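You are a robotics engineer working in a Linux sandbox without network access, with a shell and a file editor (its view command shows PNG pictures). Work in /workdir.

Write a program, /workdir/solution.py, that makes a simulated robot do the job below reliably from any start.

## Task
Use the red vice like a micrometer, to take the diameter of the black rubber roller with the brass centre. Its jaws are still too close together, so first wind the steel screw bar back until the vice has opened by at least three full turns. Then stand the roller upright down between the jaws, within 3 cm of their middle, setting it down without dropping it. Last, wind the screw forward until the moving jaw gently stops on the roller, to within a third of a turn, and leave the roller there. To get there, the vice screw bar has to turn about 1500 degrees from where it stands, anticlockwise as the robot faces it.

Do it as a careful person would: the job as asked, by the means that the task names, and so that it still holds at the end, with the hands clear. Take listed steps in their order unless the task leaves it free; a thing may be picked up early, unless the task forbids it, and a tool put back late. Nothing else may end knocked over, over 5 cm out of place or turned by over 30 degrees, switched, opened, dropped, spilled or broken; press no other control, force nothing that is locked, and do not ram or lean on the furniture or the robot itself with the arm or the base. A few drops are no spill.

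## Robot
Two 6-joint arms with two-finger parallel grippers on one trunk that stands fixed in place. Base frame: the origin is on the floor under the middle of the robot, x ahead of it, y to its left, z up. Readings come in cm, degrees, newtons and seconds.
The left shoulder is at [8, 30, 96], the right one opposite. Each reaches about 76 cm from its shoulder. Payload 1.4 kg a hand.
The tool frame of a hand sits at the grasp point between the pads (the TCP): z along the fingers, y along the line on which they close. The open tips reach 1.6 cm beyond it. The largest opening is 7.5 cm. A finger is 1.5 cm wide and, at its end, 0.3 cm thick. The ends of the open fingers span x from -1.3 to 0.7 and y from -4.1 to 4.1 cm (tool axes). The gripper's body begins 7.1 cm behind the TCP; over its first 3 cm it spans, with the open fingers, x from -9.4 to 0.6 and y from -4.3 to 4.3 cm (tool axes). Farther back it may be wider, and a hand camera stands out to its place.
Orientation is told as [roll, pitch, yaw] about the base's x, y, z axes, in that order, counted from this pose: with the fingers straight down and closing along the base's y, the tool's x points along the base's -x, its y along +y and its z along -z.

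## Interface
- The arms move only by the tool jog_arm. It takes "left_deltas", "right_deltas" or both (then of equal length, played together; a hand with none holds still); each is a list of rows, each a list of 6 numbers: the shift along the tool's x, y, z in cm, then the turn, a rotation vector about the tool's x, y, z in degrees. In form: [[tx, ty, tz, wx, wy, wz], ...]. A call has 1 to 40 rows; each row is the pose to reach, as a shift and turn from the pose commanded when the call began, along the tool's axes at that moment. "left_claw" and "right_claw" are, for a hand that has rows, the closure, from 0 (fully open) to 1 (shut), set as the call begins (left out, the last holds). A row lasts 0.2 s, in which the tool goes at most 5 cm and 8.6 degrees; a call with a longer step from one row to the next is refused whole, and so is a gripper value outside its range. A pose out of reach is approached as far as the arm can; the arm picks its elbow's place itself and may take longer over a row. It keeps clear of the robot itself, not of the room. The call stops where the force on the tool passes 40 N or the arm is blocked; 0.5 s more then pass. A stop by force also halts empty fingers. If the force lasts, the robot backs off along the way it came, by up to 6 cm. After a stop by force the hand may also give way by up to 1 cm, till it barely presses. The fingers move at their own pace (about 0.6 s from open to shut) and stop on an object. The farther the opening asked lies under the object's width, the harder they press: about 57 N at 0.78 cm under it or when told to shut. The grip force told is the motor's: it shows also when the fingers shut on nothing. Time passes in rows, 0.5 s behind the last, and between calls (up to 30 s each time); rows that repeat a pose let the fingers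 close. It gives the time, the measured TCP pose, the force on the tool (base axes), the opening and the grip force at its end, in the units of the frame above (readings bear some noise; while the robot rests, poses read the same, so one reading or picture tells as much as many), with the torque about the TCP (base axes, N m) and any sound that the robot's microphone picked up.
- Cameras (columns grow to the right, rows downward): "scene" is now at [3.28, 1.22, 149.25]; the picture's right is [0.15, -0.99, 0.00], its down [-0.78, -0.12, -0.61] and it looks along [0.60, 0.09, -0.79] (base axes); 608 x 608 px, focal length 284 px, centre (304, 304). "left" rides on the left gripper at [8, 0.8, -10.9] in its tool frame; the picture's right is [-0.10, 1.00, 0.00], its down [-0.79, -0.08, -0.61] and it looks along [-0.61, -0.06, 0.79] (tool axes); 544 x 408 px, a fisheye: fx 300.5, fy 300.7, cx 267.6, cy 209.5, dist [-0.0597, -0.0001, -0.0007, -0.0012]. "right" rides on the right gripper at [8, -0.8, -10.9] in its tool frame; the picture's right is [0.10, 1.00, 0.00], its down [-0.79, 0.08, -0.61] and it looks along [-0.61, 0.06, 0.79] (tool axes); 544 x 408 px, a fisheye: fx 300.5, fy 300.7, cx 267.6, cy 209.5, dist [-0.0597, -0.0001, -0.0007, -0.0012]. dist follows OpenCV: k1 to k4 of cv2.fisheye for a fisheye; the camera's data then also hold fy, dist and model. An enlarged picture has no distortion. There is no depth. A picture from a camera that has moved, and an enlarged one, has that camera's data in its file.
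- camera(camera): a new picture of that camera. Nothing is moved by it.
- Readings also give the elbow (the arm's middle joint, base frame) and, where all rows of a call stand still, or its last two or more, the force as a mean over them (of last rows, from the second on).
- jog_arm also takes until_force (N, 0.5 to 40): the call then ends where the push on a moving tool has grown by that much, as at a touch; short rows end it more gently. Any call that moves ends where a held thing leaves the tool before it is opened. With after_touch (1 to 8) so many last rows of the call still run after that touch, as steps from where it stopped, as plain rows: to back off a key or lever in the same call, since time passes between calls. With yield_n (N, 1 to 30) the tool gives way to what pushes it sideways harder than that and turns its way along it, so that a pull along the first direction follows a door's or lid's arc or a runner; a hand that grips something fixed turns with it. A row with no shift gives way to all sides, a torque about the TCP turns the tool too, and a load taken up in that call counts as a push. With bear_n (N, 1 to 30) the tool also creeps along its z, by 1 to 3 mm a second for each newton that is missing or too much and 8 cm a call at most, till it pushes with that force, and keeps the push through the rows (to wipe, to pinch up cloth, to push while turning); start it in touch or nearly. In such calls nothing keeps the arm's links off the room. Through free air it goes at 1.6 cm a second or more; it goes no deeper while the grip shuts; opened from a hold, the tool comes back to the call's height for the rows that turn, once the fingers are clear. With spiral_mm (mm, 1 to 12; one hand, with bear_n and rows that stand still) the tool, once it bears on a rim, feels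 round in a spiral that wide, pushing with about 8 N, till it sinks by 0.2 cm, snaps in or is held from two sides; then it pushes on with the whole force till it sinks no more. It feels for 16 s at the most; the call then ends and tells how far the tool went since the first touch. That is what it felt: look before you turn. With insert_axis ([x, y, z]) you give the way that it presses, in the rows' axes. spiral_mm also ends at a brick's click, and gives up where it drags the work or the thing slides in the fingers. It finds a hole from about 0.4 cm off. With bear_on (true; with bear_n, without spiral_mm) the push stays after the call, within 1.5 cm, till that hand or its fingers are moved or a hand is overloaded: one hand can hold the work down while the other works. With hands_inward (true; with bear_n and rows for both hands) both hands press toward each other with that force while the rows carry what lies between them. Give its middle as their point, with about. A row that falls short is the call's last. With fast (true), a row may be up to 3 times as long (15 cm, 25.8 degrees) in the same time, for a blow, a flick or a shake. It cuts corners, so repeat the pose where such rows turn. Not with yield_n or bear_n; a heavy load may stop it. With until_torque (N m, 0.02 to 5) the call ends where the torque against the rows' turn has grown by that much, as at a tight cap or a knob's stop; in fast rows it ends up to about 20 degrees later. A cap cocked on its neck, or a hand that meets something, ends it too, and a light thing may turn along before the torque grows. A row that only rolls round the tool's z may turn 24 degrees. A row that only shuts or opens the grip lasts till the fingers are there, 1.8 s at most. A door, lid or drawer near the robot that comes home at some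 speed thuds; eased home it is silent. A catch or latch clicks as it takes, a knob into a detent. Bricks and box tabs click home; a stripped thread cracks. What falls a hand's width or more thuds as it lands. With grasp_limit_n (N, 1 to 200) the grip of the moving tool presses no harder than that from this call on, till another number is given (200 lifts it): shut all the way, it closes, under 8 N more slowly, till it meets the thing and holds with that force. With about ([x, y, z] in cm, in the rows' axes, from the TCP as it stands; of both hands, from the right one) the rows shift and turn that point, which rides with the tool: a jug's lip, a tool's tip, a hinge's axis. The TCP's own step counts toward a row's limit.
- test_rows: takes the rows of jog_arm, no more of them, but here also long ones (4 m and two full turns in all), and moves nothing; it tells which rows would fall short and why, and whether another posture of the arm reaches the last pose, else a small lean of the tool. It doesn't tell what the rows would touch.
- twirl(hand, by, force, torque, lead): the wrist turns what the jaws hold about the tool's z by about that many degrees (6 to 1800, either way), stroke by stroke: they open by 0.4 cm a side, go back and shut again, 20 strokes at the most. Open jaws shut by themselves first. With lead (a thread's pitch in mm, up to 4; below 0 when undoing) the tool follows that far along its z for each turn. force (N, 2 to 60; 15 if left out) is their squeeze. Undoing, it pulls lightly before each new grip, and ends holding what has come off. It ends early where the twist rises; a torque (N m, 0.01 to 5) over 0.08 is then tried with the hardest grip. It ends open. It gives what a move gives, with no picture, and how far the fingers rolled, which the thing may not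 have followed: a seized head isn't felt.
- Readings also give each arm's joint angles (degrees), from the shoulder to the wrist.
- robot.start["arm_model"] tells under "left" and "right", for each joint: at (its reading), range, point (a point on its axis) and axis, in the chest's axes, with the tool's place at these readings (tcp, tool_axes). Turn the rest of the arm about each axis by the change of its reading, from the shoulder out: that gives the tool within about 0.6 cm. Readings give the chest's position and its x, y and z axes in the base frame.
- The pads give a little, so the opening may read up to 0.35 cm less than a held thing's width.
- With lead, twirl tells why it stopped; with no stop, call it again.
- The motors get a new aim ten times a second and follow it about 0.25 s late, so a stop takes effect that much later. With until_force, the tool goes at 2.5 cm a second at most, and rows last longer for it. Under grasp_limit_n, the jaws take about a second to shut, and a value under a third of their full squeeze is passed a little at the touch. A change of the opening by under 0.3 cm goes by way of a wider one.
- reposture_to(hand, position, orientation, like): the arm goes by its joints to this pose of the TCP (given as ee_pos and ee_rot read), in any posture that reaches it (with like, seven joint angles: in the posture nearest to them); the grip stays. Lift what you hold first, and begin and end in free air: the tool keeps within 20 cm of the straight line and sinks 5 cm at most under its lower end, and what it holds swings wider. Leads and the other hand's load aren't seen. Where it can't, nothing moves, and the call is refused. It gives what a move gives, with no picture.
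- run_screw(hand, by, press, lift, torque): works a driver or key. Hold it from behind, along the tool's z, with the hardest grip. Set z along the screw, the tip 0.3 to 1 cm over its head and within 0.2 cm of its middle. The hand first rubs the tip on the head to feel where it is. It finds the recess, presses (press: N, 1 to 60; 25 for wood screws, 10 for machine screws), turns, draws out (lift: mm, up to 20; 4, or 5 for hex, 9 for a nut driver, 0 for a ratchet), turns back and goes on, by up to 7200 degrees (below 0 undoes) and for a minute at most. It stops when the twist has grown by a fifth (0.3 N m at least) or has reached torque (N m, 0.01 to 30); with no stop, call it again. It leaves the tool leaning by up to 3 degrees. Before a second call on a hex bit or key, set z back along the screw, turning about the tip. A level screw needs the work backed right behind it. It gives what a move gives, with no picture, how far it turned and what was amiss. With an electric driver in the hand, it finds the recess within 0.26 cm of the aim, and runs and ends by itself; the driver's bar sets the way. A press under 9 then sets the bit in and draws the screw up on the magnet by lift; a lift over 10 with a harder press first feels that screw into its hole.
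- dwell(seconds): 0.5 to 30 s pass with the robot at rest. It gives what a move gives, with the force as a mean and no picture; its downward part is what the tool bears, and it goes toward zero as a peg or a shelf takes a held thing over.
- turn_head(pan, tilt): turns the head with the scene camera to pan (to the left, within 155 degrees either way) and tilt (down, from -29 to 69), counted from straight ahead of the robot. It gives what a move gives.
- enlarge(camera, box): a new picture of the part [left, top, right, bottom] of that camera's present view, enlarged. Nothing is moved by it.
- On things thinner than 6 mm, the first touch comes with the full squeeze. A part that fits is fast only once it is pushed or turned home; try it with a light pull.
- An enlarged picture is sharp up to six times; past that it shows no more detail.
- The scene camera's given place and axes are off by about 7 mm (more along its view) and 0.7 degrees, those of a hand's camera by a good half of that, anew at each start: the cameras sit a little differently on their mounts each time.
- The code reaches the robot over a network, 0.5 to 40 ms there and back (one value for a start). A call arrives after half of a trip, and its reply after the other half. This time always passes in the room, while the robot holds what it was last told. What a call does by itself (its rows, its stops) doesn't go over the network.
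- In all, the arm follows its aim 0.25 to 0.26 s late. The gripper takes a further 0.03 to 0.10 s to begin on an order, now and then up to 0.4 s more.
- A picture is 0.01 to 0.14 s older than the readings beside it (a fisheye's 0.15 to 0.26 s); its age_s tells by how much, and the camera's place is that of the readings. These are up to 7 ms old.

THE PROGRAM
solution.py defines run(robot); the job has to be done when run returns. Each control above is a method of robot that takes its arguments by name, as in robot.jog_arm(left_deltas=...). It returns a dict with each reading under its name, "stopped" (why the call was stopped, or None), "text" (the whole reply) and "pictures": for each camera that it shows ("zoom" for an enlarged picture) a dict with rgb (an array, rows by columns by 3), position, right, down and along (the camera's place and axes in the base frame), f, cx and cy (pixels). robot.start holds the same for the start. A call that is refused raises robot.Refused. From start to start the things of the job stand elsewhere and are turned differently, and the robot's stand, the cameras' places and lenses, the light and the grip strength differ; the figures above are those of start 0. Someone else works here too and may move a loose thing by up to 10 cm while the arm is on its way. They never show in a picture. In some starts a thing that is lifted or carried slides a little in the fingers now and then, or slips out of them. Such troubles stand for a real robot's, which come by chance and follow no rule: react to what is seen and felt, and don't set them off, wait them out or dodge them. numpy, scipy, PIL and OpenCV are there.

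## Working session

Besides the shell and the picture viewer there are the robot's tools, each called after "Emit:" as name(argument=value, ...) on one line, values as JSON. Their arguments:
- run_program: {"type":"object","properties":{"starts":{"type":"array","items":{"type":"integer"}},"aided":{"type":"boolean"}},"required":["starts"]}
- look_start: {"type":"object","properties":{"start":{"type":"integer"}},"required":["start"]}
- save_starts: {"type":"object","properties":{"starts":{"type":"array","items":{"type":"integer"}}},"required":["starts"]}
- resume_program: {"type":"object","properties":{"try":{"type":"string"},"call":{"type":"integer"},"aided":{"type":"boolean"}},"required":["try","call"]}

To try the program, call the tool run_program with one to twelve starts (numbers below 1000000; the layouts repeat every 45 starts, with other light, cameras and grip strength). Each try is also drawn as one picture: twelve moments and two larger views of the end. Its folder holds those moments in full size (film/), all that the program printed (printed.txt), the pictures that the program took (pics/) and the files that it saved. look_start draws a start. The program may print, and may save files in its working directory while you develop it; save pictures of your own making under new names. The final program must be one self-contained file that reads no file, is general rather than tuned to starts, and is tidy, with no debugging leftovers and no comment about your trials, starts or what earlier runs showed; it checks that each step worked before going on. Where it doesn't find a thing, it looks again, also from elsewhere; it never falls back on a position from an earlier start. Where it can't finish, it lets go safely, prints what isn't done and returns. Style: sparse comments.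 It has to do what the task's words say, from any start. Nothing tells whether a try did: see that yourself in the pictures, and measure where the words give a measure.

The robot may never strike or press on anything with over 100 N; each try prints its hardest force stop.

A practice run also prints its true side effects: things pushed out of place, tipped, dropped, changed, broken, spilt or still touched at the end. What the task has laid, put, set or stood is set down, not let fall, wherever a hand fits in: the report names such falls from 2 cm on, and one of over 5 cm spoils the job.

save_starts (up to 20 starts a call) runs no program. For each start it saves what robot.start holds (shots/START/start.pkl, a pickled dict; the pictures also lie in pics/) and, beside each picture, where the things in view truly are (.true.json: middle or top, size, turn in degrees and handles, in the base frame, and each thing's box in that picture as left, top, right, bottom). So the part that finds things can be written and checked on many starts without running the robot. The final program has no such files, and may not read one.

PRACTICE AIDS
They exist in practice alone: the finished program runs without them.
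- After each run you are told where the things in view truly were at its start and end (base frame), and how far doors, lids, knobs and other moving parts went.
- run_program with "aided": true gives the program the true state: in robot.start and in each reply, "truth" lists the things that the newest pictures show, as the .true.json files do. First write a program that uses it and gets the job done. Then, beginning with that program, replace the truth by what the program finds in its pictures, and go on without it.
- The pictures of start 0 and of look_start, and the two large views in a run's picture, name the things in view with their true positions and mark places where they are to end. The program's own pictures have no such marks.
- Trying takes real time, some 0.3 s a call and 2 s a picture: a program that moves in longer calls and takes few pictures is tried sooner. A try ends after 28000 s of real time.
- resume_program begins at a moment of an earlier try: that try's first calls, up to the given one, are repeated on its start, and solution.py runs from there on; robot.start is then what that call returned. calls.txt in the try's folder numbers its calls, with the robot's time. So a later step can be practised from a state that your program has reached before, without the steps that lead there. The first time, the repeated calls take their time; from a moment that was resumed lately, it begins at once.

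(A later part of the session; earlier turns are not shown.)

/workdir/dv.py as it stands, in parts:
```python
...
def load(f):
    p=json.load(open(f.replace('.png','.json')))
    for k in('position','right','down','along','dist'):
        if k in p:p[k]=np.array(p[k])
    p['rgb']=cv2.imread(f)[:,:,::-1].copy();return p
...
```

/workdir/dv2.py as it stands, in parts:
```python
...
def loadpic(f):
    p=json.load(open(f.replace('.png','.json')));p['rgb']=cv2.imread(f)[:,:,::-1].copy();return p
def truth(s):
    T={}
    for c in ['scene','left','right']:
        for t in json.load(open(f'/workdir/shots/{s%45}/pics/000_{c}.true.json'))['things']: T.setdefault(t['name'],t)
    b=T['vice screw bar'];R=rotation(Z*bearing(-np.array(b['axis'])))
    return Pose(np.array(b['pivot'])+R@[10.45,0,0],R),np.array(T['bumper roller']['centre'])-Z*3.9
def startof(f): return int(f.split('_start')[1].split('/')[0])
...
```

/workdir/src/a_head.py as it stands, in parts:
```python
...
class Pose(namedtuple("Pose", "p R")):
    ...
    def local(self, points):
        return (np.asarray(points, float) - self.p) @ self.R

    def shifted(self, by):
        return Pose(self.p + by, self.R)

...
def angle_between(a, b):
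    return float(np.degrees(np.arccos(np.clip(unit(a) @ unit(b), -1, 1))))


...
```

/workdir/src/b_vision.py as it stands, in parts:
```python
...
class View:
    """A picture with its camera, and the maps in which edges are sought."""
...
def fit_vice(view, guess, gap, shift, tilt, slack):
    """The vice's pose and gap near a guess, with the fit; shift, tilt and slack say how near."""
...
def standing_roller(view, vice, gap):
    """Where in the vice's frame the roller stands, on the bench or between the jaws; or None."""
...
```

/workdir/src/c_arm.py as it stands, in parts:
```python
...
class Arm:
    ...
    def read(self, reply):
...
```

```bash
cd /workdir; ls runs; ls runs/011*; cat runs/011_start0/log.txt | head -80; cat runs/011_start0/printed.txt | head -30; cat dv2.py; cat sheet.py; cat t16.py
```

```text
002_start1
005_start0
006_start0
007_start14
007_start24
007_start5
008_start10
008_start15
008_start21
008_start33
008_start34
008_start37
008_start4
008_start6
009_start0
010_start0
010_start24
010_start6
011_start0
011_start24
011_start6
012_start5
runs/011_start0:
calls.txt
dump.txt
film
film.png
log.txt
pics
printed.txt
solution.py

runs/011_start24:
calls.txt
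dump.txt
film
film.png
log.txt
pics
printed.txt
solution.py

runs/011_start6:
calls.txt
dump.txt
film
film.png
log.txt
pics
printed.txt
solution.py
PIC call 5 camera scene t None wall 14
PIC call 6 enlarge scene t None wall 16
vice 0.79 [58.85 19.38 90.16] 4.84 0.81 222
crank right 1 105 10 [(10, 0, 60), (10, 0, 60), (10, 0, 60), (10, 0, 60), (10, 0, 60), (20, 0, 45), (10, 0, 30), (0, 0, 15), (0, 0, 0), (0, 10, -15), (10, 10, -30), (0, 10, -45), (0, 10, -60), (0, 10, -75), (0, 10, -75)]
PIC call 10 camera right t None wall 33
sight True 0.7 114 gap 5.08 4.84 [ 1.37  0.15 -0.37] [-0.78 -3.36  2.33] [0.25 0.05 0.03 0.29]
PIC call 14 camera right t None wall 50
sight True 0.69 164 gap 4.87 4.84 [ 1.55  0.14 -0.18] [-0.74 -3.46  2.27] [0.11 0.04 0.02 0.09]
bar [-0.41 13.18] 179.8793638145166 0.0
  want 170 front 176 true 0 r 6.0 x 0.0 force 0.0 soft 1.18 F -1.4 |F| 4 tilt 1
  want 196 front 178 true 1 r 6.0 x 0.3 force 1.3 soft 1.19 F 3.0 |F| 3 tilt 3
  want 198 front 184 true 7 r 5.9 x 0.3 force 2.4 soft 1.18 F 3.0 |F| 4 tilt 2
  want 204 front 204 true 25 r 5.7 x 0.2 force 2.4 soft 1.14 F 3.4 |F| 4 tilt 1
  want 224 front 222 true 42 r 5.5 x 0.1 force 2.5 soft 0.98 F 1.6 |F| 6 tilt 2
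  want 242 front 244 true 63 r 5.6 x 0.1 force 2.4 soft 0.85 F 3.0 |F| 8 tilt 0
  want 264 front 263 true 81 r 5.5 x 0.0 force 2.4 soft 0.75 F 3.3 |F| 6 tilt 1
  want 283 front 287 true 103 r 5.4 x 0.0 force 2.0 soft 0.78 F 2.4 |F| 9 tilt 1
PIC call 27 camera right t None wall 84
sight True 0.63 122 gap 5.05 5.02 [1.95 0.63 0.36] [-0.18 -2.69  1.83] [0.13 0.04 0.05 0.09]
PIC call 30 camera right t None wall 98
sight True 0.65 98 gap 5.06 5.02 [ 1.64 -0.03 -0.15] [-1.11 -3.06  1.53] [0.12 0.05 0.03 0.09]
bar [104.21   5.88] 107.20210025652352 103.69999999999982
  want 97 front 98 true 104 r 6.0 x 0.0 force 0.0 soft 0.72 F 1.5 |F| 5 tilt 0
  want 118 front 108 true 107 r 5.6 x 0.1 force 1.0 soft 0.81 F 2.2 |F| 6 tilt 2
  want 128 front 121 true 120 r 5.5 x 0.2 force 1.7 soft 0.88 F 2.0 |F| 7 tilt 2
  want 141 front 131 true 130 r 5.4 x 0.1 force 2.6 soft 0.95 F 2.8 |F| 5 tilt 3
  want 151 front 149 true 148 r 5.5 x 0.1 force 2.8 soft 0.97 F 3.9 |F| 6 tilt 2
  want 169 front 178 true 179 r 5.6 x 0.1 force 2.1 soft 1.17 F 1.7 |F| 5 tilt 2
  want 198 front 190 true 13 r 5.6 x 0.2 force 2.7 soft 1.17 F 3.4 |F| 4 tilt 1
  want 210 front 216 true 39 r 5.5 x 0.1 force 2.2 soft 1.07 F -1.6 |F| 6 tilt 1
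  want 236 front 235 true 56 r 5.3 x 0.2 force 2.4 soft 0.89 F 3.3 |F| 4 tilt 1
  want 255 front 252 true 72 r 5.3 x 0.1 force 2.7 soft 0.77 F 1.7 |F| 5 tilt 1
  want 272 front 274 true 93 r 5.2 x 0.1 force 2.4 soft 0.74 F 1.6 |F| 8 tilt 1
  want 285 front 287 true 104 r 5.1 x 0.1 force 2.2 soft 0.77 F 1.9 |F| 9 tilt 2
PIC call 47 camera right t None wall 141
sight True 0.61 118 gap 5.35 5.32 [1.92 0.58 0.41] [-0.48 -2.43  1.95] [0.13 0.04 0.05 0.09]
crank right -1 75 10 [(-10, 0, -60), (-10, 0, -60), (-10, 0, -60), (-10, 0, -60), (-10, 0, -60), (-20, 0, -45), (-10, 0, -30), (0, 0, -15), (0, 0, 0), (0, 0, 15), (-10, 10, 30), (0, 10, 45), (0, 10, 60), (0, 10, 75), (0, 10, 75)]
PIC call 53 camera right t None wall 174
sight True 0.72 109 gap 5.57 5.32 [2.07 0.34 0.58] [-1.71 -1.72  1.6 ] [0.21 0.05 0.03 0.24]
PIC call 57 camera right t None wall 194
sight True 0.63 119 gap 5.31 5.32 [ 1.97  0.03 -0.13] [-1.34 -2.02  2.19] [0.12 0.03 0.05 0.09]
bar [105.53  11.29] 106.92764692441773 105.09999999999991
  want -63 front -63 true 105 r 5.9 x -0.0 force 0.0 soft 0.86 F -0.4 |F| 8 tilt 0
  want -83 front -79 true 105 r 5.6 x 0.1 force 0.5 soft 0.76 F 1.1 |F| 3 tilt 0
  want -99 front -86 true 101 r 5.3 x 0.3 force 2.0 soft 0.74 F 3.3 |F| 5 tilt 2
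  want -105 front -99 true 88 r 5.3 x 0.3 force 2.7 soft 0.75 F 3.1 |F| 3 tilt 2
  want -105 front -106 true 81 r 5.4 x 0.3 force 2.6 soft 0.75 F 2.2 |F| 4 tilt 1
PIC call 67 camera right t None wall 215
sight True 0.58 114 gap 5.29 5.26 [ 1.82  0.15 -0.22] [-0.72 -3.09  2.95] [0.12 0.04 0.06 0.09]
PIC call 70 camera right t None wall 229
sight True 0.75 118 gap 5.3 5.26 [1.86 0.16 0.46] [-1.22 -2.08  1.78] [0.13 0.04 0.03 0.09]
bar [80.81  1.61] 73.69498440216019 80.59999999999991
  want 84 front 85 true 81 r 6.3 x -0.1 force 0.2 soft 0.73 F 0.2 |F| 3 tilt 0
  want 65 front 75 true 76 r 6.0 x 0.2 force 1.2 soft 0.80 F 2.3 |F| 3 tilt 1
  want 55 front 63 true 64 r 5.9 x 0.1 force 2.0 soft 0.88 F 3.6 |F| 4 tilt 1
  want 43 front 50 true 53 r 5.8 x 0.1 force 2.6 soft 0.97 F 3.3 |F| 4 tilt 1
  want 30 front 29 true 33 r 5.9 x -0.0 force 2.5 soft 1.02 F 5.4 |F| 7 tilt 1
  want 9 front 2 true 6 r 6.0 x -0.1 force 2.1 soft 1.22 F 2.0 |F| 3 tilt 1
  want -18 front -18 true 167 r 5.9 x -0.1 force 2.0 soft 1.19 F 5.1 |F| 9 tilt 0
  want -38 front -35 true 151 r 5.9 x -0.1 force 2.3 soft 1.07 F 3.1 |F| 5 tilt 1
  want -55 front -54 true 132 r 6.0 x -0.1 force 2.4 soft 0.93 F 2.1 |F| 5 tilt 1
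  want -74 front -75 true 110 r 6.2 x -0.2 force 2.3 soft 0.80 F 1.8 |F| 4 tilt 1
  want -95 front -94 true 90 r 6.0 x -0.1 force 2.4 soft 0.74 F 2.9 |F| 4 tilt 0
  want -105 front -104 true 80 r 6.0 x -0.1 force 2.5 soft 0.76 F 1.3 |F| 3 tilt 0
PIC call 87 camera right t None wall 266
sight True 0.57 113 gap 5.0 4.97 [ 1.82  0.17 -0.26] [-0.62 -3.12  2.94] [0.12 0.04 0.05 0.09]
import json,pickle,glob,sys,time
for f in ('a_head','b_vision'): exec(open(f'/workdir/src/{f}.py').read())
np.set_printoptions(precision=2,suppress=True,linewidth=200)
def loadpic(f):
    p=json.load(open(f.replace('.png','.json')));p['rgb']=cv2.imread(f)[:,:,::-1].copy();return p
def truth(s):
    T={}
    for c in ['scene','left','right']:
        for t in json.load(open(f'/workdir/shots/{s%45}/pics/000_{c}.true.json'))['things']: T.setdefault(t['name'],t)
    b=T['vice screw bar'];R=rotation(Z*bearing(-np.array(b['axis'])))
    return Pose(np.array(b['pivot'])+R@[10.45,0,0],R),np.array(T['bumper roller']['centre'])-Z*3.9
def startof(f): return int(f.split('_start')[1].split('/')[0])
def toolpose(d,h): return Pose(np.array(d[h+'_ee_pos']),Rotation.from_euler('xyz',d[h+'_ee_rot'],degrees=True).as_matrix()@FINGERS_DOWN)
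def overlay(view,pts,sc=1,I=None,col=(0,255,0)):
    if I is None:
        I=cv2.resize(view.rgb[:,:,::-1],None,fx=sc,fy=sc,interpolation=cv2.INTER_CUBIC)
        e=cv2.morphologyEx(cv2.resize(view.hidden,None,fx=sc,fy=sc),cv2.MORPH_GRADIENT,np.ones((2,2),np.uint8));I[e>0]=(255,200,0)
    for u in view.project(pts)*sc:
        if abs(u).max()<5000: cv2.circle(I,(int(u[0]),int(u[1])),0,col,-1)
    return I
def vicepts(view,pose,gap):
    P=VICE_POINTS-np.outer(VICE_MOVES,X*gap);e=pose.local(view.eye)
    return pose.place(P[first_hit(e,P,gap)[0]>np.linalg.norm(P-e,axis=1)-.1])
import sys
from PIL import Image, ImageDraw
out=sys.argv[1];cols=int(sys.argv[2]);sc=float(sys.argv[3]);fs=sys.argv[4:]
ims=[Image.open(f).convert('RGB') for f in fs]
w=int(max(i.width for i in ims)*sc);h=int(max(i.height for i in ims)*sc)
W=Image.new('RGB',(cols*w,-(-len(ims)//cols)*h))
for k,i in enumerate(ims):
    i=i.resize((int(i.width*sc),int(i.height*sc)),Image.LANCZOS);ImageDraw.Draw(i).text((3,3),fs[k].replace('runs/','').replace('pics/',''),fill=(255,255,0))
    W.paste(i,(k%cols*w,k//cols*h))
W.save(out)
exec(open('dv2.py').read())
for f in ('c_arm','d_crank','d_grasp'): exec(open(f'/workdir/src/{f}.py').read())
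log=print
class Rb: pass
r=Rb();r.start=pickle.load(open(f'shots/0/start.pkl','rb'))
arms=[Arm(r,x) for x in('left','right')]
if __name__=='__main__':
  for s in range(45):
    vice,rol=truth(s);vice=vice.shifted(vice.R[:,0]*.25);foot=vice.local(rol);foot[2]=BENCH
    for a in arms:a.vice=vice
    t=time.time();m=plan_move(arms,foot,SEAT,7.25);o=[]
    for f,y,w in((foot,m.pick_yaw,7.5),(SEAT,m.place_yaw,6.8)):
        P=holding_pose(f,y,m.hold);o+=[round(y),np.array([m.arm.slack(m.arm.outer(P))]+[room(S,P,VICE+[TABLE,LEVEL_BAR],7.25) for S in hand_spheres(w)]).round(1)]
    print(s,round(m.cost),m.arm.side,m.hold,*o,round(time.time()-t,1))
  for s in (0,6,24):
    vice,rol=truth(s);vice=vice.shifted(vice.R[:,0]*.25)
    for a in arms:a.vice=vice
    for sense in(1,-1): plan_crank(arms,sense,(4.8,7.3))
```

```bash
cd /workdir; cat shots/0/pics/000_scene.true.json 2>/dev/null || ls shots/0 shots/0/pics; cat m5.py; nproc; free -g
```

```text
{"time_s": 0.0, "things": [{"name": "vice screw bar", "centre": [52.1, 11.1, 89.6], "handles": [[52.0, 11.0, 89.6]], "moves": "turns", "axis": [-0.71, -0.71, 0.0], "pivot": [53.2, 12.2, 89.6], "now": 2880.0, "shut_open": [0.0, 200.0], "box": [269, 284, 320, 314]}, {"name": "bumper roller", "centre": [72.8, 35.1, 88.9], "size": [5.2, 5.2, 7.9], "yaw": 150.0, "tilt": 0, "foot_top_z": [85.0, 92.9], "box": [223, 226, 243, 255]}, {"name": "vice jaw", "centre": [57.4, 16.4, 92.0], "moves": "slides", "axis": [-0.71, -0.71, 0.0], "now": 4.8, "shut_open": [0.0, 8.0], "box": [255, 251, 306, 303]}, {"name": "drive shaft", "centre": [48.1, 62.1, 86.2], "size": [22.0, 2.4, 2.4], "yaw": -44.0, "tilt": 0, "foot_top_z": [85.0, 87.4], "box": [141, 275, 157, 288]}, {"name": "drive shaft", "centre": [53.7, 68.0, 86.2], "size": [22.0, 2.4, 2.4], "yaw":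 -41.0, "tilt": 0, "foot_top_z": [85.0, 87.4]}, {"name": "demagnetiser hold button", "centre": [64.6, 64.6, 89.3], "handles": [[64.3, 64.3, 89.3]], "moves": "slides", "axis": [0.71, 0.71, 0.0], "now": -0.0, "shut_open": [0.0, 0.4]}]}

def run(robot):
    robot = Spy(robot)
    job = Job(robot)
    for arm in job.arms:
        arm.calibrate(robot.start["pictures"][arm.side])
        arm.go(arm.pose.shifted(Z * 9))
        arm.follow(arm.sweep(arm.aim, arm.rest_pose()))
    job.find_vice()
    a=job.arms[0]
    # side view of the hand
    P=Pose(np.array([38.,10,112]),attitude(-60,20,-90))
    a.follow(a.sweep(a.aim,P));a.read(robot.dwell(seconds=.5))
    sc=next(job.scenes());c=a.pose.place([0,0,-12])
    job.enlarged(sc,sc.project(c),20*sc.scale_at(c));log('pose',a.pose.p.tolist(),a.pose.R.tolist())
    P=Pose(np.array([45.,10,112]),attitude(-30,20,0))
    a.follow(a.sweep(a.aim,P));a.read(robot.dwell(seconds=.5))
    sc=next(job.scenes());c=a.pose.place([0,0,-12])
    job.enlarged(sc,sc.project(c),20*sc.scale_at(c));log('pose',a.pose.p.tolist(),a.pose.R.tolist())
    # reach
    q=a.joints(*a.aim)
    for bend in (20,12,8,4,0):
        P=a.links(np.array([-30,70,bend+ELBOW_BEND,30-bend,0,0.]))[2]
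        for extra in ((0,) if bend else (0,.5)):
            P2=P.shifted(unit(P.p-a.base)*extra)
            r=robot.test_rows(left_deltas=[[*map(float,a.aim.local(P2.p)),*map(float,turn_vector(a.aim.R.T@P2.R))]]);log(bend,extra,r['text'])
    for dip in (20,5,30):
        P=Pose(np.array([17.,9,12.]),attitude(-55,dip))
        a.follow(a.sweep(a.aim,a.outer(P.shifted(Z*4))));
        P=Pose(np.array([8.,13,8.]),attitude(-115,dip))
        P=Pose(np.array([9.,12,8.]),attitude(-85,dip))
        a.follow(a.sweep(a.aim,a.outer(P)));job.sight(a,2,.3)
        for z in np.arange(4,-4,-.5):
            a.go(a.outer(Pose(np.array([9.,12,z]),P.R)))
            lag=a.pose.p[2]-a.aim.p[2]
            log(dip,z,a.inner().p,'cam',a.inner().place(np.array([8,.8,-10.9])+a.camera_shift),'lag',round(lag,2),a.force)
            if a.force[2]>9 or lag>1.6: break
        job.sight(a,1,.3);log('touch',a.inner().p,'cam',a.inner().place(np.array([8,.8,-10.9])+a.camera_shift),'dip',np.degrees(np.arcsin(-a.inner().R[2,2])))
        a.go(a.outer(P))
2
               total        used        free      shared  buff/cache   available
Mem:               3           0           3           0           0           3
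Swap:              0           0           0
```

View /workdir/runs/011_start0/film.png

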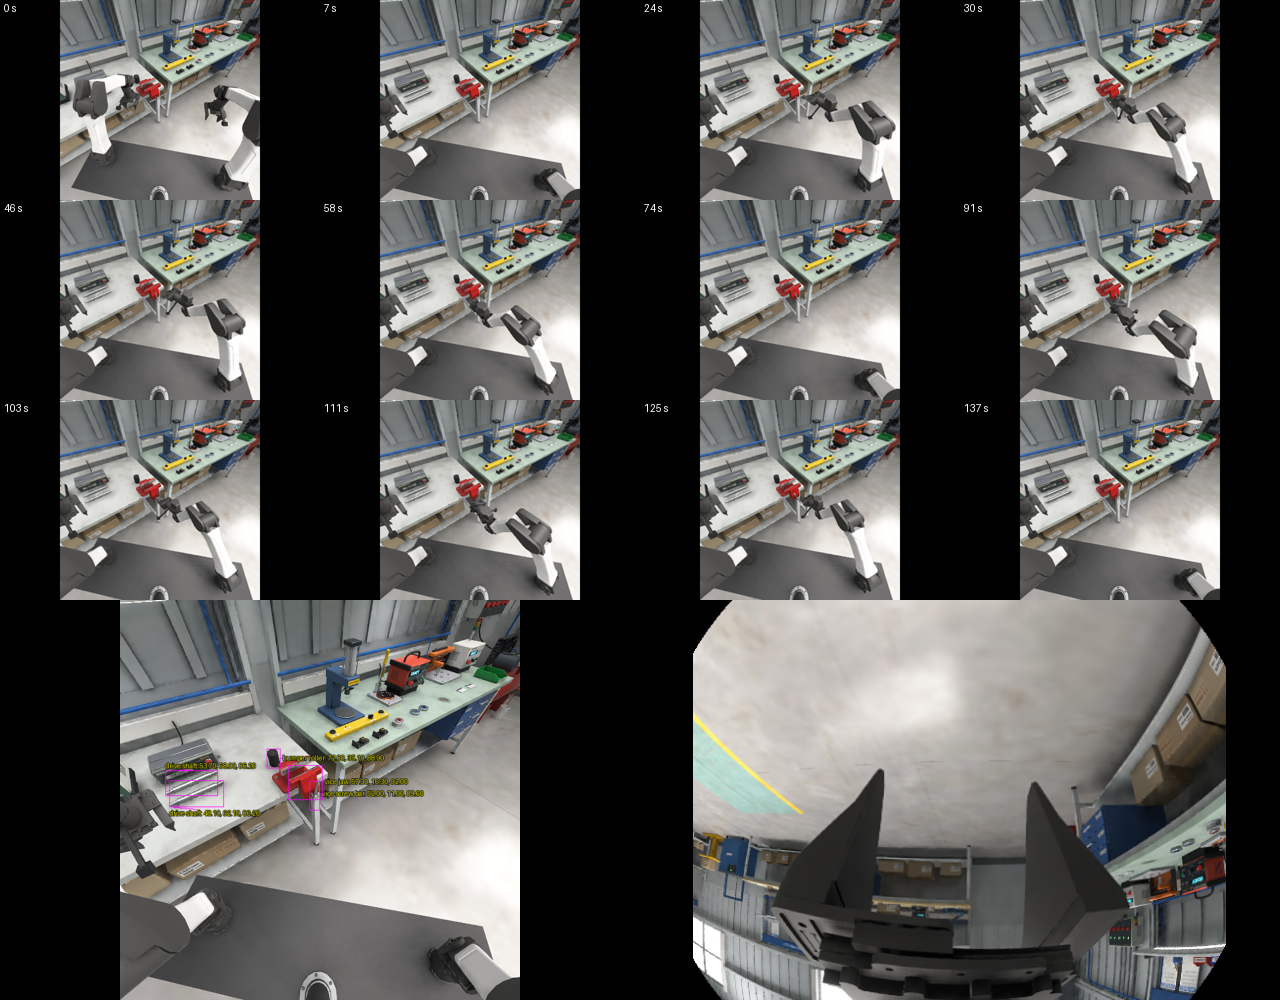

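```bash
cd /workdir; cat runs/011_start0/calls.txt | head -40; cat runs/011_start6/log.txt | head -70
```

```text
1 1.3 s jog_arm
2 3.6 s jog_arm
3 4.8 s jog_arm
4 7.1 s jog_arm
5 7.1 s camera
6 7.2 s enlarge
7 14.6 s jog_arm
8 15.7 s jog_arm
9 16.7 s dwell
10 16.7 s camera
11 23.9 s jog_arm
12 25.2 s jog_arm
13 26.2 s dwell
14 26.2 s camera
15 28.3 s jog_arm
16 29.6 s jog_arm
17 31.2 s jog_arm
18 31.9 s jog_arm
19 32.8 s jog_arm
20 34.1 s jog_arm
21 35.4 s jog_arm
22 36.8 s jog_arm
23 37.7 s jog_arm
24 38.4 s jog_arm
25 39.3 s jog_arm
26 40.3 s dwell
27 40.3 s camera
28 46.4 s jog_arm
29 47.4 s dwell
30 47.4 s camera
31 49.5 s jog_arm
32 50.2 s jog_arm
33 51.0 s jog_arm
34 51.8 s jog_arm
35 52.7 s jog_arm
36 53.6 s jog_arm
37 54.9 s jog_arm
38 56.6 s jog_arm
39 57.7 s jog_arm
40 59.2 s jog_arm
PIC call 5 camera scene t None wall 16
PIC call 6 enlarge scene t None wall 17
vice 0.86 [ 51.55 -23.73  89.79] 4.83 0.8 211
crank left 1 75 43 [(-20, 10, 60), (-10, 0, 60), (-10, 0, 75), (-10, 0, 75), (-10, 0, 75), (-10, 0, 75), (-10, 0, 75), (-10, 0, 60), (0, 10, 45), (-10, 10, 30), (-20, 10, 15), (-30, 10, 0), (-30, 0, -15), (-40, 0, 0), (-50, 0, 0)]
PIC call 11 camera left t None wall 40
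sight True 0.75 47 gap 4.88 4.83 [-0.79 -0.69  0.64] [-3.24  0.08  0.01] [0.58 0.2  0.19 0.49]
PIC call 15 camera left t None wall 56
sight True 0.64 117 gap 4.82 4.83 [-0.32 -0.54  0.66] [-3.01 -0.79 -0.84] [0.13 0.06 0.03 0.09]
bar [0.88 8.  ] 179.64630290850712 0.0
  want 170 front 181 true 0 r 6.0 x -0.3 force 0.0 soft 0.70 F -2.8 |F| 3 tilt 1
  want 201 front 197 true 18 r 5.6 x -0.1 force 0.5 soft 0.69 F 0.1 |F| 5 tilt 1
  want 217 front 206 true 27 r 5.3 x 0.1 force 2.3 soft 0.56 F 5.1 |F| 6 tilt 2
  want 226 front 220 true 40 r 5.2 x -0.2 force 3.3 soft 0.50 F 5.6 |F| 6 tilt 2
  want 240 front 241 true 58 r 5.1 x -0.4 force 2.9 soft 0.35 F 5.4 |F| 6 tilt 2
  want 255 front 260 true 74 r 5.2 x -0.4 force 1.2 soft 0.26 F 8.4 |F| 10 tilt 1
PIC call 26 camera left t None wall 85
sight True 0.58 78 gap 4.96 4.97 [-0.78 -0.69  1.21] [-2.98 -1.18 -0.75] [0.17 0.07 0.13 0.09]
PIC call 29 camera left t None wall 95
sight True 0.7 44 gap 4.97 4.97 [-0.66 -0.78  0.69] [-3.05 -0.78 -0.03] [0.27 0.17 0.14 0.1 ]
bar [74.46 12.35] 79.98242720741962 74.40000000000009
  want 70 front 72 true 74 r 6.5 x 0.2 force 0.0 soft 0.45 F -10.9 |F| 11 tilt 0
  want 92 front 86 true 80 r 4.9 x -0.1 force 1.3 soft 0.44 F 13.6 |F| 15 tilt 2
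  want 106 front 101 true 98 r 5.3 x -0.1 force 2.1 soft 0.49 F 11.7 |F| 14 tilt 2
  want 121 front 122 true 118 r 5.0 x -0.2 force 1.9 soft 0.57 F 7.7 |F| 9 tilt 2
  want 142 front 145 true 142 r 5.1 x -0.3 force 1.5 soft 0.67 F 4.8 |F| 11 tilt 2
  want 165 front 175 true 171 r 5.3 x -0.3 force 0.2 soft 0.66 F -0.2 |F| 8 tilt 2
  want 195 front 191 true 12 r 5.6 x -0.2 force 0.8 soft 0.71 F -0.8 |F| 5 tilt 1
  want 211 front 208 true 30 r 5.5 x -0.1 force 1.2 soft 0.60 F -3.4 |F| 5 tilt 1
  want 228 front 222 true 45 r 5.4 x -0.1 force 2.3 soft 0.47 F 5.8 |F| 6 tilt 1
  want 242 front 244 true 64 r 5.3 x -0.4 force 1.8 soft 0.33 F 5.6 |F| 7 tilt 1
  want 255 front 255 true 75 r 5.3 x -0.1 force 1.7 soft 0.26 F 7.6 |F| 9 tilt 1
NOTE call 43 left hand out of reach, approached as far as the arm can row 2 (row 2: the arm would meet the robot's body; short by 0.5 cm and 0.0 degrees)
PIC call 45 camera left t None wall 133
sight True 0.63 84 gap 5.26 5.26 [-0.85 -0.74  1.09] [-3.08 -1.2  -0.72] [0.17 0.07 0.12 0.09]
crank left -1 150 57 [(-30, 20, 60), (-30, 20, 75), (-40, 20, 90), (-30, 10, 105), (-30, 10, 105), (-40, 10, 90), (-40, 0, 75), (-30, 0, 60), (-20, 0, 45), (-20, -10, 30), (-30, 0, 30), (-30, 0, 30), (-20, 10, 30), (-20, 10, 30), (-30, 20, 45)]
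PIC call 51 camera left t None wall 167
sight True 0.76 149 gap 5.14 5.26 [-0.71 -0.87  0.64] [-3.28  0.02 -0.45] [0.15 0.07 0.03 0.16]
PIC call 55 camera left t None wall 183
sight True 0.79 92 gap 5.25 5.26 [-0.39 -0.75  1.19] [-3.32 -0.17 -0.34] [0.12 0.1  0.05 0.09]
bar [75.05  3.06] 75.40765667963672 75.40000000000009
  want 85 front 89 true 75 r 7.5 x -0.1 force 0.8 soft 0.39 F 5.4 |F| 6 tilt 1
  want 69 front 74 true 75 r 7.7 x -0.2 force 1.8 soft 0.44 F 7.2 |F| 8 tilt 1
  want 54 front 60 true 61 r 6.9 x -0.2 force 2.8 soft 0.51 F 10.0 |F| 11 tilt 0
  want 40 front 45 true 48 r 6.2 x -0.2 force 3.5 soft 0.65 F 7.9 |F| 11 tilt 1
  want 25 front 24 true 26 r 6.2 x -0.3 force 3.3 soft 0.86 F -1.2 |F| 8 tilt 0
  want 4 front 12 true 17 r 6.2 x -0.1 force 4.1 soft 0.99 F 4.4 |F| 11 tilt 0
  want -8 front -3 true 2 r 6.0 x 0.1 force 4.5 soft 1.03 F 2.0 |F| 13 tilt 1
  want -23 front -32 true 150 r 5.9 x -0.0 force 3.8 soft 1.09 F 2.6 |F| 4 tilt 1
PIC call 68 camera left t None wall 210
sight True 0.68 135 gap 5.08 5.08 [-0.54 -0.99  0.88] [-3.54 -0.14 -0.48] [0.11 0.04 0.03 0.09]
PIC call 71 camera left t None wall 218
sight True 0.73 170 gap 5.07 5.08 [-0.49 -0.79  0.82] [-3.2  -0.01 -0.6 ] [0.1  0.06 0.02 0.08]
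bar [148.84   1.58] 147.97613482654833 147.9000000000001
  want 158 front 155 true 148 r 6.5 x -0.1 force 0.0 soft 1.02 F -1.3 |F| 4 tilt 1
  want 135 front 140 true 142 r 6.5 x -0.0 force 0.6 soft 0.80 F 3.4 |F| 7 tilt 2
  want 120 front 127 true 129 r 6.5 x -0.1 force 1.5 soft 0.67 F 5.6 |F| 6 tilt 1
  want 107 front 109 true 112 r 6.4 x -0.2 force 1.8 soft 0.54 F 0.4 |F| 2 tilt 1
  want 89 front 92 true 93 r 6.5 x -0.4 force 2.5 soft 0.39 F 4.4 |F| 5 tilt 1
  want 72 front 74 true 75 r 6.5 x -0.5 force 2.9 soft 0.43 F 5.8 |F| 6 tilt 1
  want 54 front 55 true 54 r 6.1 x -0.4 force 3.0 soft 0.52 F 12.2 |F| 14 tilt 1
  want 35 front 31 true 30 r 5.5 x -0.5 force 2.5 soft 0.73 F 4.6 |F| 5 tilt 2
  want 11 front 18 true 18 r 5.6 x -0.1 force 3.1 soft 0.99 F 4.2 |F| 12 tilt 1
  want -2 front 3 true 5 r 5.8 x 0.1 force 3.6 soft 1.01 F 2.5 |F| 17 tilt 0
  want -17 front -6 true 175 r 5.6 x 0.1 force 4.5 soft 1.07 F 4.2 |F| 7 tilt 1
  want -26 front -44 true 134 r 5.7 x 0.0 force 3.1 soft 1.11 F 4.7 |F| 13 tilt 3
PIC call 88 camera left t None wall 257
sight True 0.68 122 gap 4.75 4.76 [-0.74 -0.81  0.6 ] [-3.39 -1.09 -0.87] [0.11 0.05 0.03 0.09]
```

```bash
cd /workdir; python - <<'E'
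import json,glob,collections
c=collections.Counter()
for f in glob.glob('shots/*/pics/000_*.true.json'):
    for t in json.load(open(f))['things']:
        if t['name']=='bumper roller': c[tuple(t['size'])]+=1
print(c)
E
cat > t17.py <<'E'
exec(open('dv2.py').read())
log=print
for f in sorted(glob.glob('runs/008*/pics/*zoom.png')):
    s=startof(f);vice,rol=truth(s);vice=vice.shifted(vice.R[:,0]*.25)
    v=View(loadpic(f));t=time.time()
    pose,gap,fit=fit_vice(v,vice,4.8,1.5,2,.3)
    r=standing_roller(v,pose,gap)
    print(f,v.size,round(fit.share,2),fit.count,round(gap,2),None if r is None else (r.p-vice.local(rol),angle_between(r.R[:,2],Z)),round(time.time()-t,1))
E
python t17.py
```

```text
Counter({(5.2, 5.2, 7.9): 150})
  roller? [ 22.45 -14.55  -4.6 ] 0.0 0 False 17
  roller? [ 20.82 -13.14  -4.6 ] 0.0 0 False 16
  roller? [ 19.19 -11.72  -4.6 ] 0.0 0 False 15
  roller? [ 11.73 -15.16  -4.6 ] 0.0 0 False 29
  roller? [ 10.37 -13.73  -4.6 ] 0.0 0 False 28
  roller? [  9.  -12.3  -4.6] 0.0 0 False 26
  roller? [14.88  6.7  -4.6 ] 0.95 38 True 34
  roller? [12.52  8.28 -4.6 ] 0.42 16 False 32
  roller? [12.47  8.32 -4.59] 0.42 16 False 31
runs/008_start10/pics/007_zoom.png [608 608] 0.77 204 4.85 (array([-0.09, -0.02, -0.  ]), 0.21316485000166524) 0.3
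  roller? [ 48.03 -54.38  -4.59] 0.45 30 False 61
  roller? [ 45.87 -52.07  -4.59] 0.33 22 False 58
  roller? [ 43.49 -49.42  -4.59] 0.15 10 False 55
  roller? [ 33.13 -41.54  -4.6 ] 0.0 0 False 44
  roller? [ 31.24 -39.46  -4.6 ] 0.0 0 False 42
  roller? [ 29.34 -37.38  -4.6 ] 0.0 0 False 40
  roller? [14.88  6.67 -4.62] 0.98 64 True 41
  roller? [14.87  6.67 -4.61] 0.98 64 True 39
  roller? [12.18  8.12 -4.6 ] 0.25 16 False 37
runs/008_start10/pics/008_zoom.png [608 608] 0.82 218 4.82 (array([-0.09, -0.05, -0.02]), 0.1745463391626526) 0.3
  roller? [22.18  2.98 -4.62] 1.0 57 True 40
  roller? [22.17  2.97 -4.61] 1.0 57 True 38
  roller? [19.77  1.44 -4.59] 0.25 16 False 36
runs/008_start15/pics/007_zoom.png [608 608] 0.81 219 4.87 (array([-0.28, -0.06, -0.02]), 0.23816794574480507) 0.2
  roller? [32.68 35.69 -4.61] 0.15 10 False 105
  roller? [32.52 34.37 -4.59] 0.11 7 False 100
  roller? [67.82 -6.26 -4.6 ] 0.0 0 False 24
  roller? [65.37 -7.54 -4.6 ] 0.09 6 False 23
  roller? [62.35 -7.66 -4.6 ] 0.0 0 False 22
  roller? [22.16  2.98 -4.61] 1.0 66 True 40
  roller? [22.15  2.97 -4.6 ] 1.0 66 True 38
  roller? [19.59  1.58 -4.6 ] 0.3 18 False 37
  roller? [ 14.44 -19.07  -4.6 ] 0.36 23 False 39
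  roller? [ 14.33 -19.09  -4.6 ] 0.34 22 False 37
  roller? [ 13.23 -19.33  -4.59] 0.33 21 False 36
  roller? [ 11.23 -23.76  -4.6 ] 0.11 7 False 48
  roller? [  9.52 -24.12  -4.6 ] 0.13 8 False 45
  roller? [  8.7  -25.64  -4.6 ] 0.0 0 False 43
runs/008_start15/pics/008_zoom.png [608 608] 0.84 224 4.84 (array([-0.3 , -0.06, -0.01]), 0.234570331985853) 0.5
  roller? [20.92  4.36 -4.63] 1.0 66 True 41
  roller? [20.91  4.36 -4.62] 1.0 66 True 39
  roller? [18.18  3.01 -4.6 ] 0.28 15 False 37
runs/008_start21/pics/007_zoom.png [608 608] 0.81 216 4.85 (array([-0.2 , -0.02, -0.03]), 0.19755820388789042) 0.2
  roller? [35.53 58.04 -4.6 ] 0.0 0 False 64
  roller? [33.59 55.83 -4.6 ] 0.0 0 False 61
  roller? [31.65 53.63 -4.6 ] 0.0 0 False 58
  roller? [34.26 33.37 -4.6 ] 0.17 11 False 97
  roller? [32.59 32.02 -4.6 ] 0.24 16 True 92
  roller? [32.47 31.11 -4.58] 0.18 12 False 88
  roller? [65.74  0.25 -4.62] 0.09 6 False 25
  roller? [65.09 -0.53 -4.6 ] 0.0 0 False 24
  roller? [62.37 -1.33 -4.6 ] 0.0 0 False 23
  roller? [20.9   4.36 -4.62] 1.0 66 True 41
  roller? [20.88  4.35 -4.61] 1.0 66 True 39
  roller? [18.16  2.99 -4.6 ] 0.33 18 False 37
  roller? [ 11.18 -23.47  -4.6 ] 0.09 6 False 106
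runs/008_start21/pics/008_zoom.png [608 608] 0.83 222 4.83 (array([-0.22, -0.03, -0.02]), 0.13579394863210703) 0.4
  roller? [ 11.44 -15.78  -4.6 ] 0.0 0 False 77
  roller? [ 10.06 -14.55  -4.6 ] 0.0 0 False 73
  roller? [  8.67 -13.32  -4.6 ] 0.0 0 False 69
runs/008_start33/pics/007_zoom.png [608 608] 0.84 225 4.83 None 0.2
  roller? [ 43.82 -53.02  -4.6 ] 0.0 0 False 57
  roller? [ 41.63 -50.86  -4.6 ] 0.0 0 False 55
  roller? [ 38.78 -47.47  -4.61] 0.11 7 False 52
  roller? [ 33.57 -42.14  -4.6 ] 0.0 0 False 43
  roller? [ 31.64 -40.25  -4.6 ] 0.0 0 False 41
  roller? [ 29.7  -38.36  -4.6 ] 0.0 0 False 39
  roller? [28.37  3.21 -4.62] 1.0 66 True 42
  roller? [28.36  3.22 -4.61] 1.0 66 True 40
  roller? [25.55  4.56 -4.6 ] 0.24 16 False 38
runs/008_start33/pics/008_zoom.png [608 608] 0.82 218 4.84 (array([-0.24, -0.04, -0.02]), 0.213653372049295) 0.3
  roller? [  5.77 -14.41  -4.6 ] 0.0 0 False 108
  roller? [17.84  4.06 -4.64] 1.0 62 True 41
  roller? [17.82  4.06 -4.63] 1.0 62 True 39
  roller? [14.87  4.84 -4.6 ] 0.29 15 False 37
runs/008_start34/pics/007_zoom.png [608 608] 0.79 213 4.84 (array([-0.16, -0.04, -0.04]), 0.4041535304783186) 0.3
  roller? [ 47.72 -52.96  -4.6 ] 0.18 12 False 65
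  roller? [ 45.33 -50.94  -4.6 ] 0.18 12 False 62
  roller? [ 42.29 -48.39  -4.6 ] 0.14 9 False 59
  roller? [65.79 -1.86 -4.62] 0.09 6 False 31
  roller? [65.2  -0.88 -4.59] 0.09 6 False 30
  roller? [61.76 -0.26 -4.6 ] 0.0 0 False 28
  roller? [ 36.62 -42.52  -4.6 ] 0.0 0 False 35
  roller? [ 34.49 -40.83  -4.6 ] 0.0 0 False 33
  roller? [ 32.36 -39.15  -4.6 ] 0.0 0 False 31
  roller? [ 47.65 -17.68  -4.59] 0.11 7 False 16
  roller? [ 44.77 -15.24  -4.6 ] 0.0 0 False 15
  roller? [ 42.38 -14.21  -4.6 ] 0.0 0 False 15
  roller? [17.84  4.11 -4.62] 1.0 62 True 42
  roller? [17.82  4.11 -4.61] 1.0 62 True 40
  roller? [14.92  4.86 -4.6 ] 0.31 16 False 38
runs/008_start34/pics/008_zoom.png [608 608] 0.81 220 4.84 (array([-0.16,  0.01, -0.02]), 0.2221027114297935) 0.4
  roller? [ 18.33 -15.61  -4.6 ] 0.0 0 False 32
  roller? [ 16.65 -14.42  -4.6 ] 0.0 0 False 30
  roller? [ 14.98 -13.23  -4.6 ] 0.0 0 False 29
  roller? [  6.8  -15.92  -4.6 ] 0.0 0 False 48
  roller? [  5.4  -14.72  -4.6 ] 0.0 0 False 45
  roller? [  4.   -13.53  -4.6 ] 0.0 0 False 43
  roller? [16.75  6.67 -4.63] 1.0 66 True 39
  roller? [16.74  6.67 -4.62] 1.0 66 True 37
  roller? [13.94  7.95 -4.6 ] 0.23 15 False 36
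  roller? [ 6.57 -0.32 -4.6 ] 0.0 0 False 10
runs/008_start37/pics/007_zoom.png [608 608] 0.8 213 4.82 (array([-0.19, -0.05, -0.03]), 0.3878594813707487) 0.3
  roller? [ 46.28 -52.68  -4.59] 0.16 10 False 32
  roller? [ 43.95 -49.82  -4.6 ] 0.12 8 False 30
  roller? [ 41.16 -47.29  -4.61] 0.14 9 False 29
  roller? [ 36.38 -41.94  -4.6 ] 0.0 0 False 22
  roller? [ 34.27 -40.12  -4.6 ] 0.0 0 False 21
  roller? [ 32.16 -38.3   -4.6 ] 0.0 0 False 20
  roller? [16.77  6.68 -4.62] 1.0 66 True 40
  roller? [16.76  6.68 -4.61] 1.0 66 True 38
  roller? [13.99  7.62 -4.59] 0.24 16 False 37
  roller? [ 6.59 -0.23 -4.6 ] 0.0 0 False 11
  roller? [ 5.19  0.59 -4.6 ] 0.0 0 False 11
  roller? [ 3.8   1.41 -4.6 ] 0.0 0 False 10
runs/008_start37/pics/008_zoom.png [608 608] 0.83 222 4.82 (array([-0.18, -0.04, -0.02]), 0.28201154935079764) 0.3
  roller? [  7.43 -17.9   -4.6 ] 0.11 7 False 92
  roller? [  5.68 -16.39  -4.6 ] 0.0 0 False 88
  roller? [  4.25 -15.49  -4.6 ] 0.0 0 False 83
  roller? [18.02  2.77 -4.64] 1.0 58 True 39
  roller? [18.01  2.77 -4.63] 1.0 58 True 37
  roller? [15.04  3.29 -4.6 ] 0.32 15 False 35
runs/008_start4/pics/007_zoom.png [608 608] 0.76 195 4.85 (array([-0.2 ,  0.01, -0.04]), 0.2960519889550136) 0.3
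  roller? [ 46.23 -49.42  -4.6 ] 0.0 0 False 11
  roller? [66.32 -3.94 -4.6 ] 0.0 0 False 21
  roller? [63.38 -3.38 -4.6 ] 0.0 0 False 20
  roller? [60.44 -2.82 -4.6 ] 0.0 0 False 19
  roller? [ 39.9  -42.06  -4.6 ] 0.18 12 False 21
  roller? [ 37.03 -41.07  -4.6 ] 0.0 0 False 20
  roller? [ 34.78 -39.52  -4.6 ] 0.0 0 False 19
  roller? [ 46.08 -17.29  -4.6 ] 0.0 0 False 17
  roller? [ 43.65 -16.39  -4.6 ] 0.0 0 False 16
  roller? [ 41.23 -15.48  -4.6 ] 0.0 0 False 16
  roller? [18.02  2.8  -4.62] 1.0 58 True 40
  roller? [18.01  2.8  -4.61] 1.0 58 True 38
  roller? [15.11  3.29 -4.6 ] 0.32 15 False 36
runs/008_start4/pics/008_zoom.png [608 608] 0.79 204 4.84 (array([-0.2 ,  0.04, -0.02]), 0.1381366431035012) 0.3
  roller? [25.54  3.67 -4.6 ] 0.84 36 False 27
  roller? [22.16  4.67 -4.6 ] 0.24 13 False 26
  roller? [20.9   4.53 -4.59] 0.2 12 False 25
  roller? [ 13.37 -17.19  -4.6 ] 0.11 7 False 66
  roller? [ 13.3  -15.82  -4.59] 0.11 7 False 63
  roller? [ 10.44 -15.05  -4.6 ] 0.0 0 False 60
runs/008_start6/pics/007_zoom.png [608 608] 0.81 213 4.84 None 0.3
  roller? [69.19 -5.7  -4.6 ] 0.0 0 False 27
  roller? [65.54 -5.27 -4.61] 0.12 8 False 25
  roller? [63.44 -4.41 -4.6 ] 0.0 0 False 24
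  roller? [ 41.06 -42.5   -4.6 ] 0.0 0 False 11
  roller? [ 38.87 -40.95  -4.6 ] 0.0 0 False 10
  roller? [25.56  3.68 -4.62] 1.0 66 True 40
  roller? [25.54  3.68 -4.61] 1.0 66 True 38
  roller? [22.55  4.2  -4.59] 0.23 15 False 36
runs/008_start6/pics/008_zoom.png [608 608] 0.81 214 4.84 (array([-0.24, -0.02, -0.02]), 0.17970141131437137) 0.3
```

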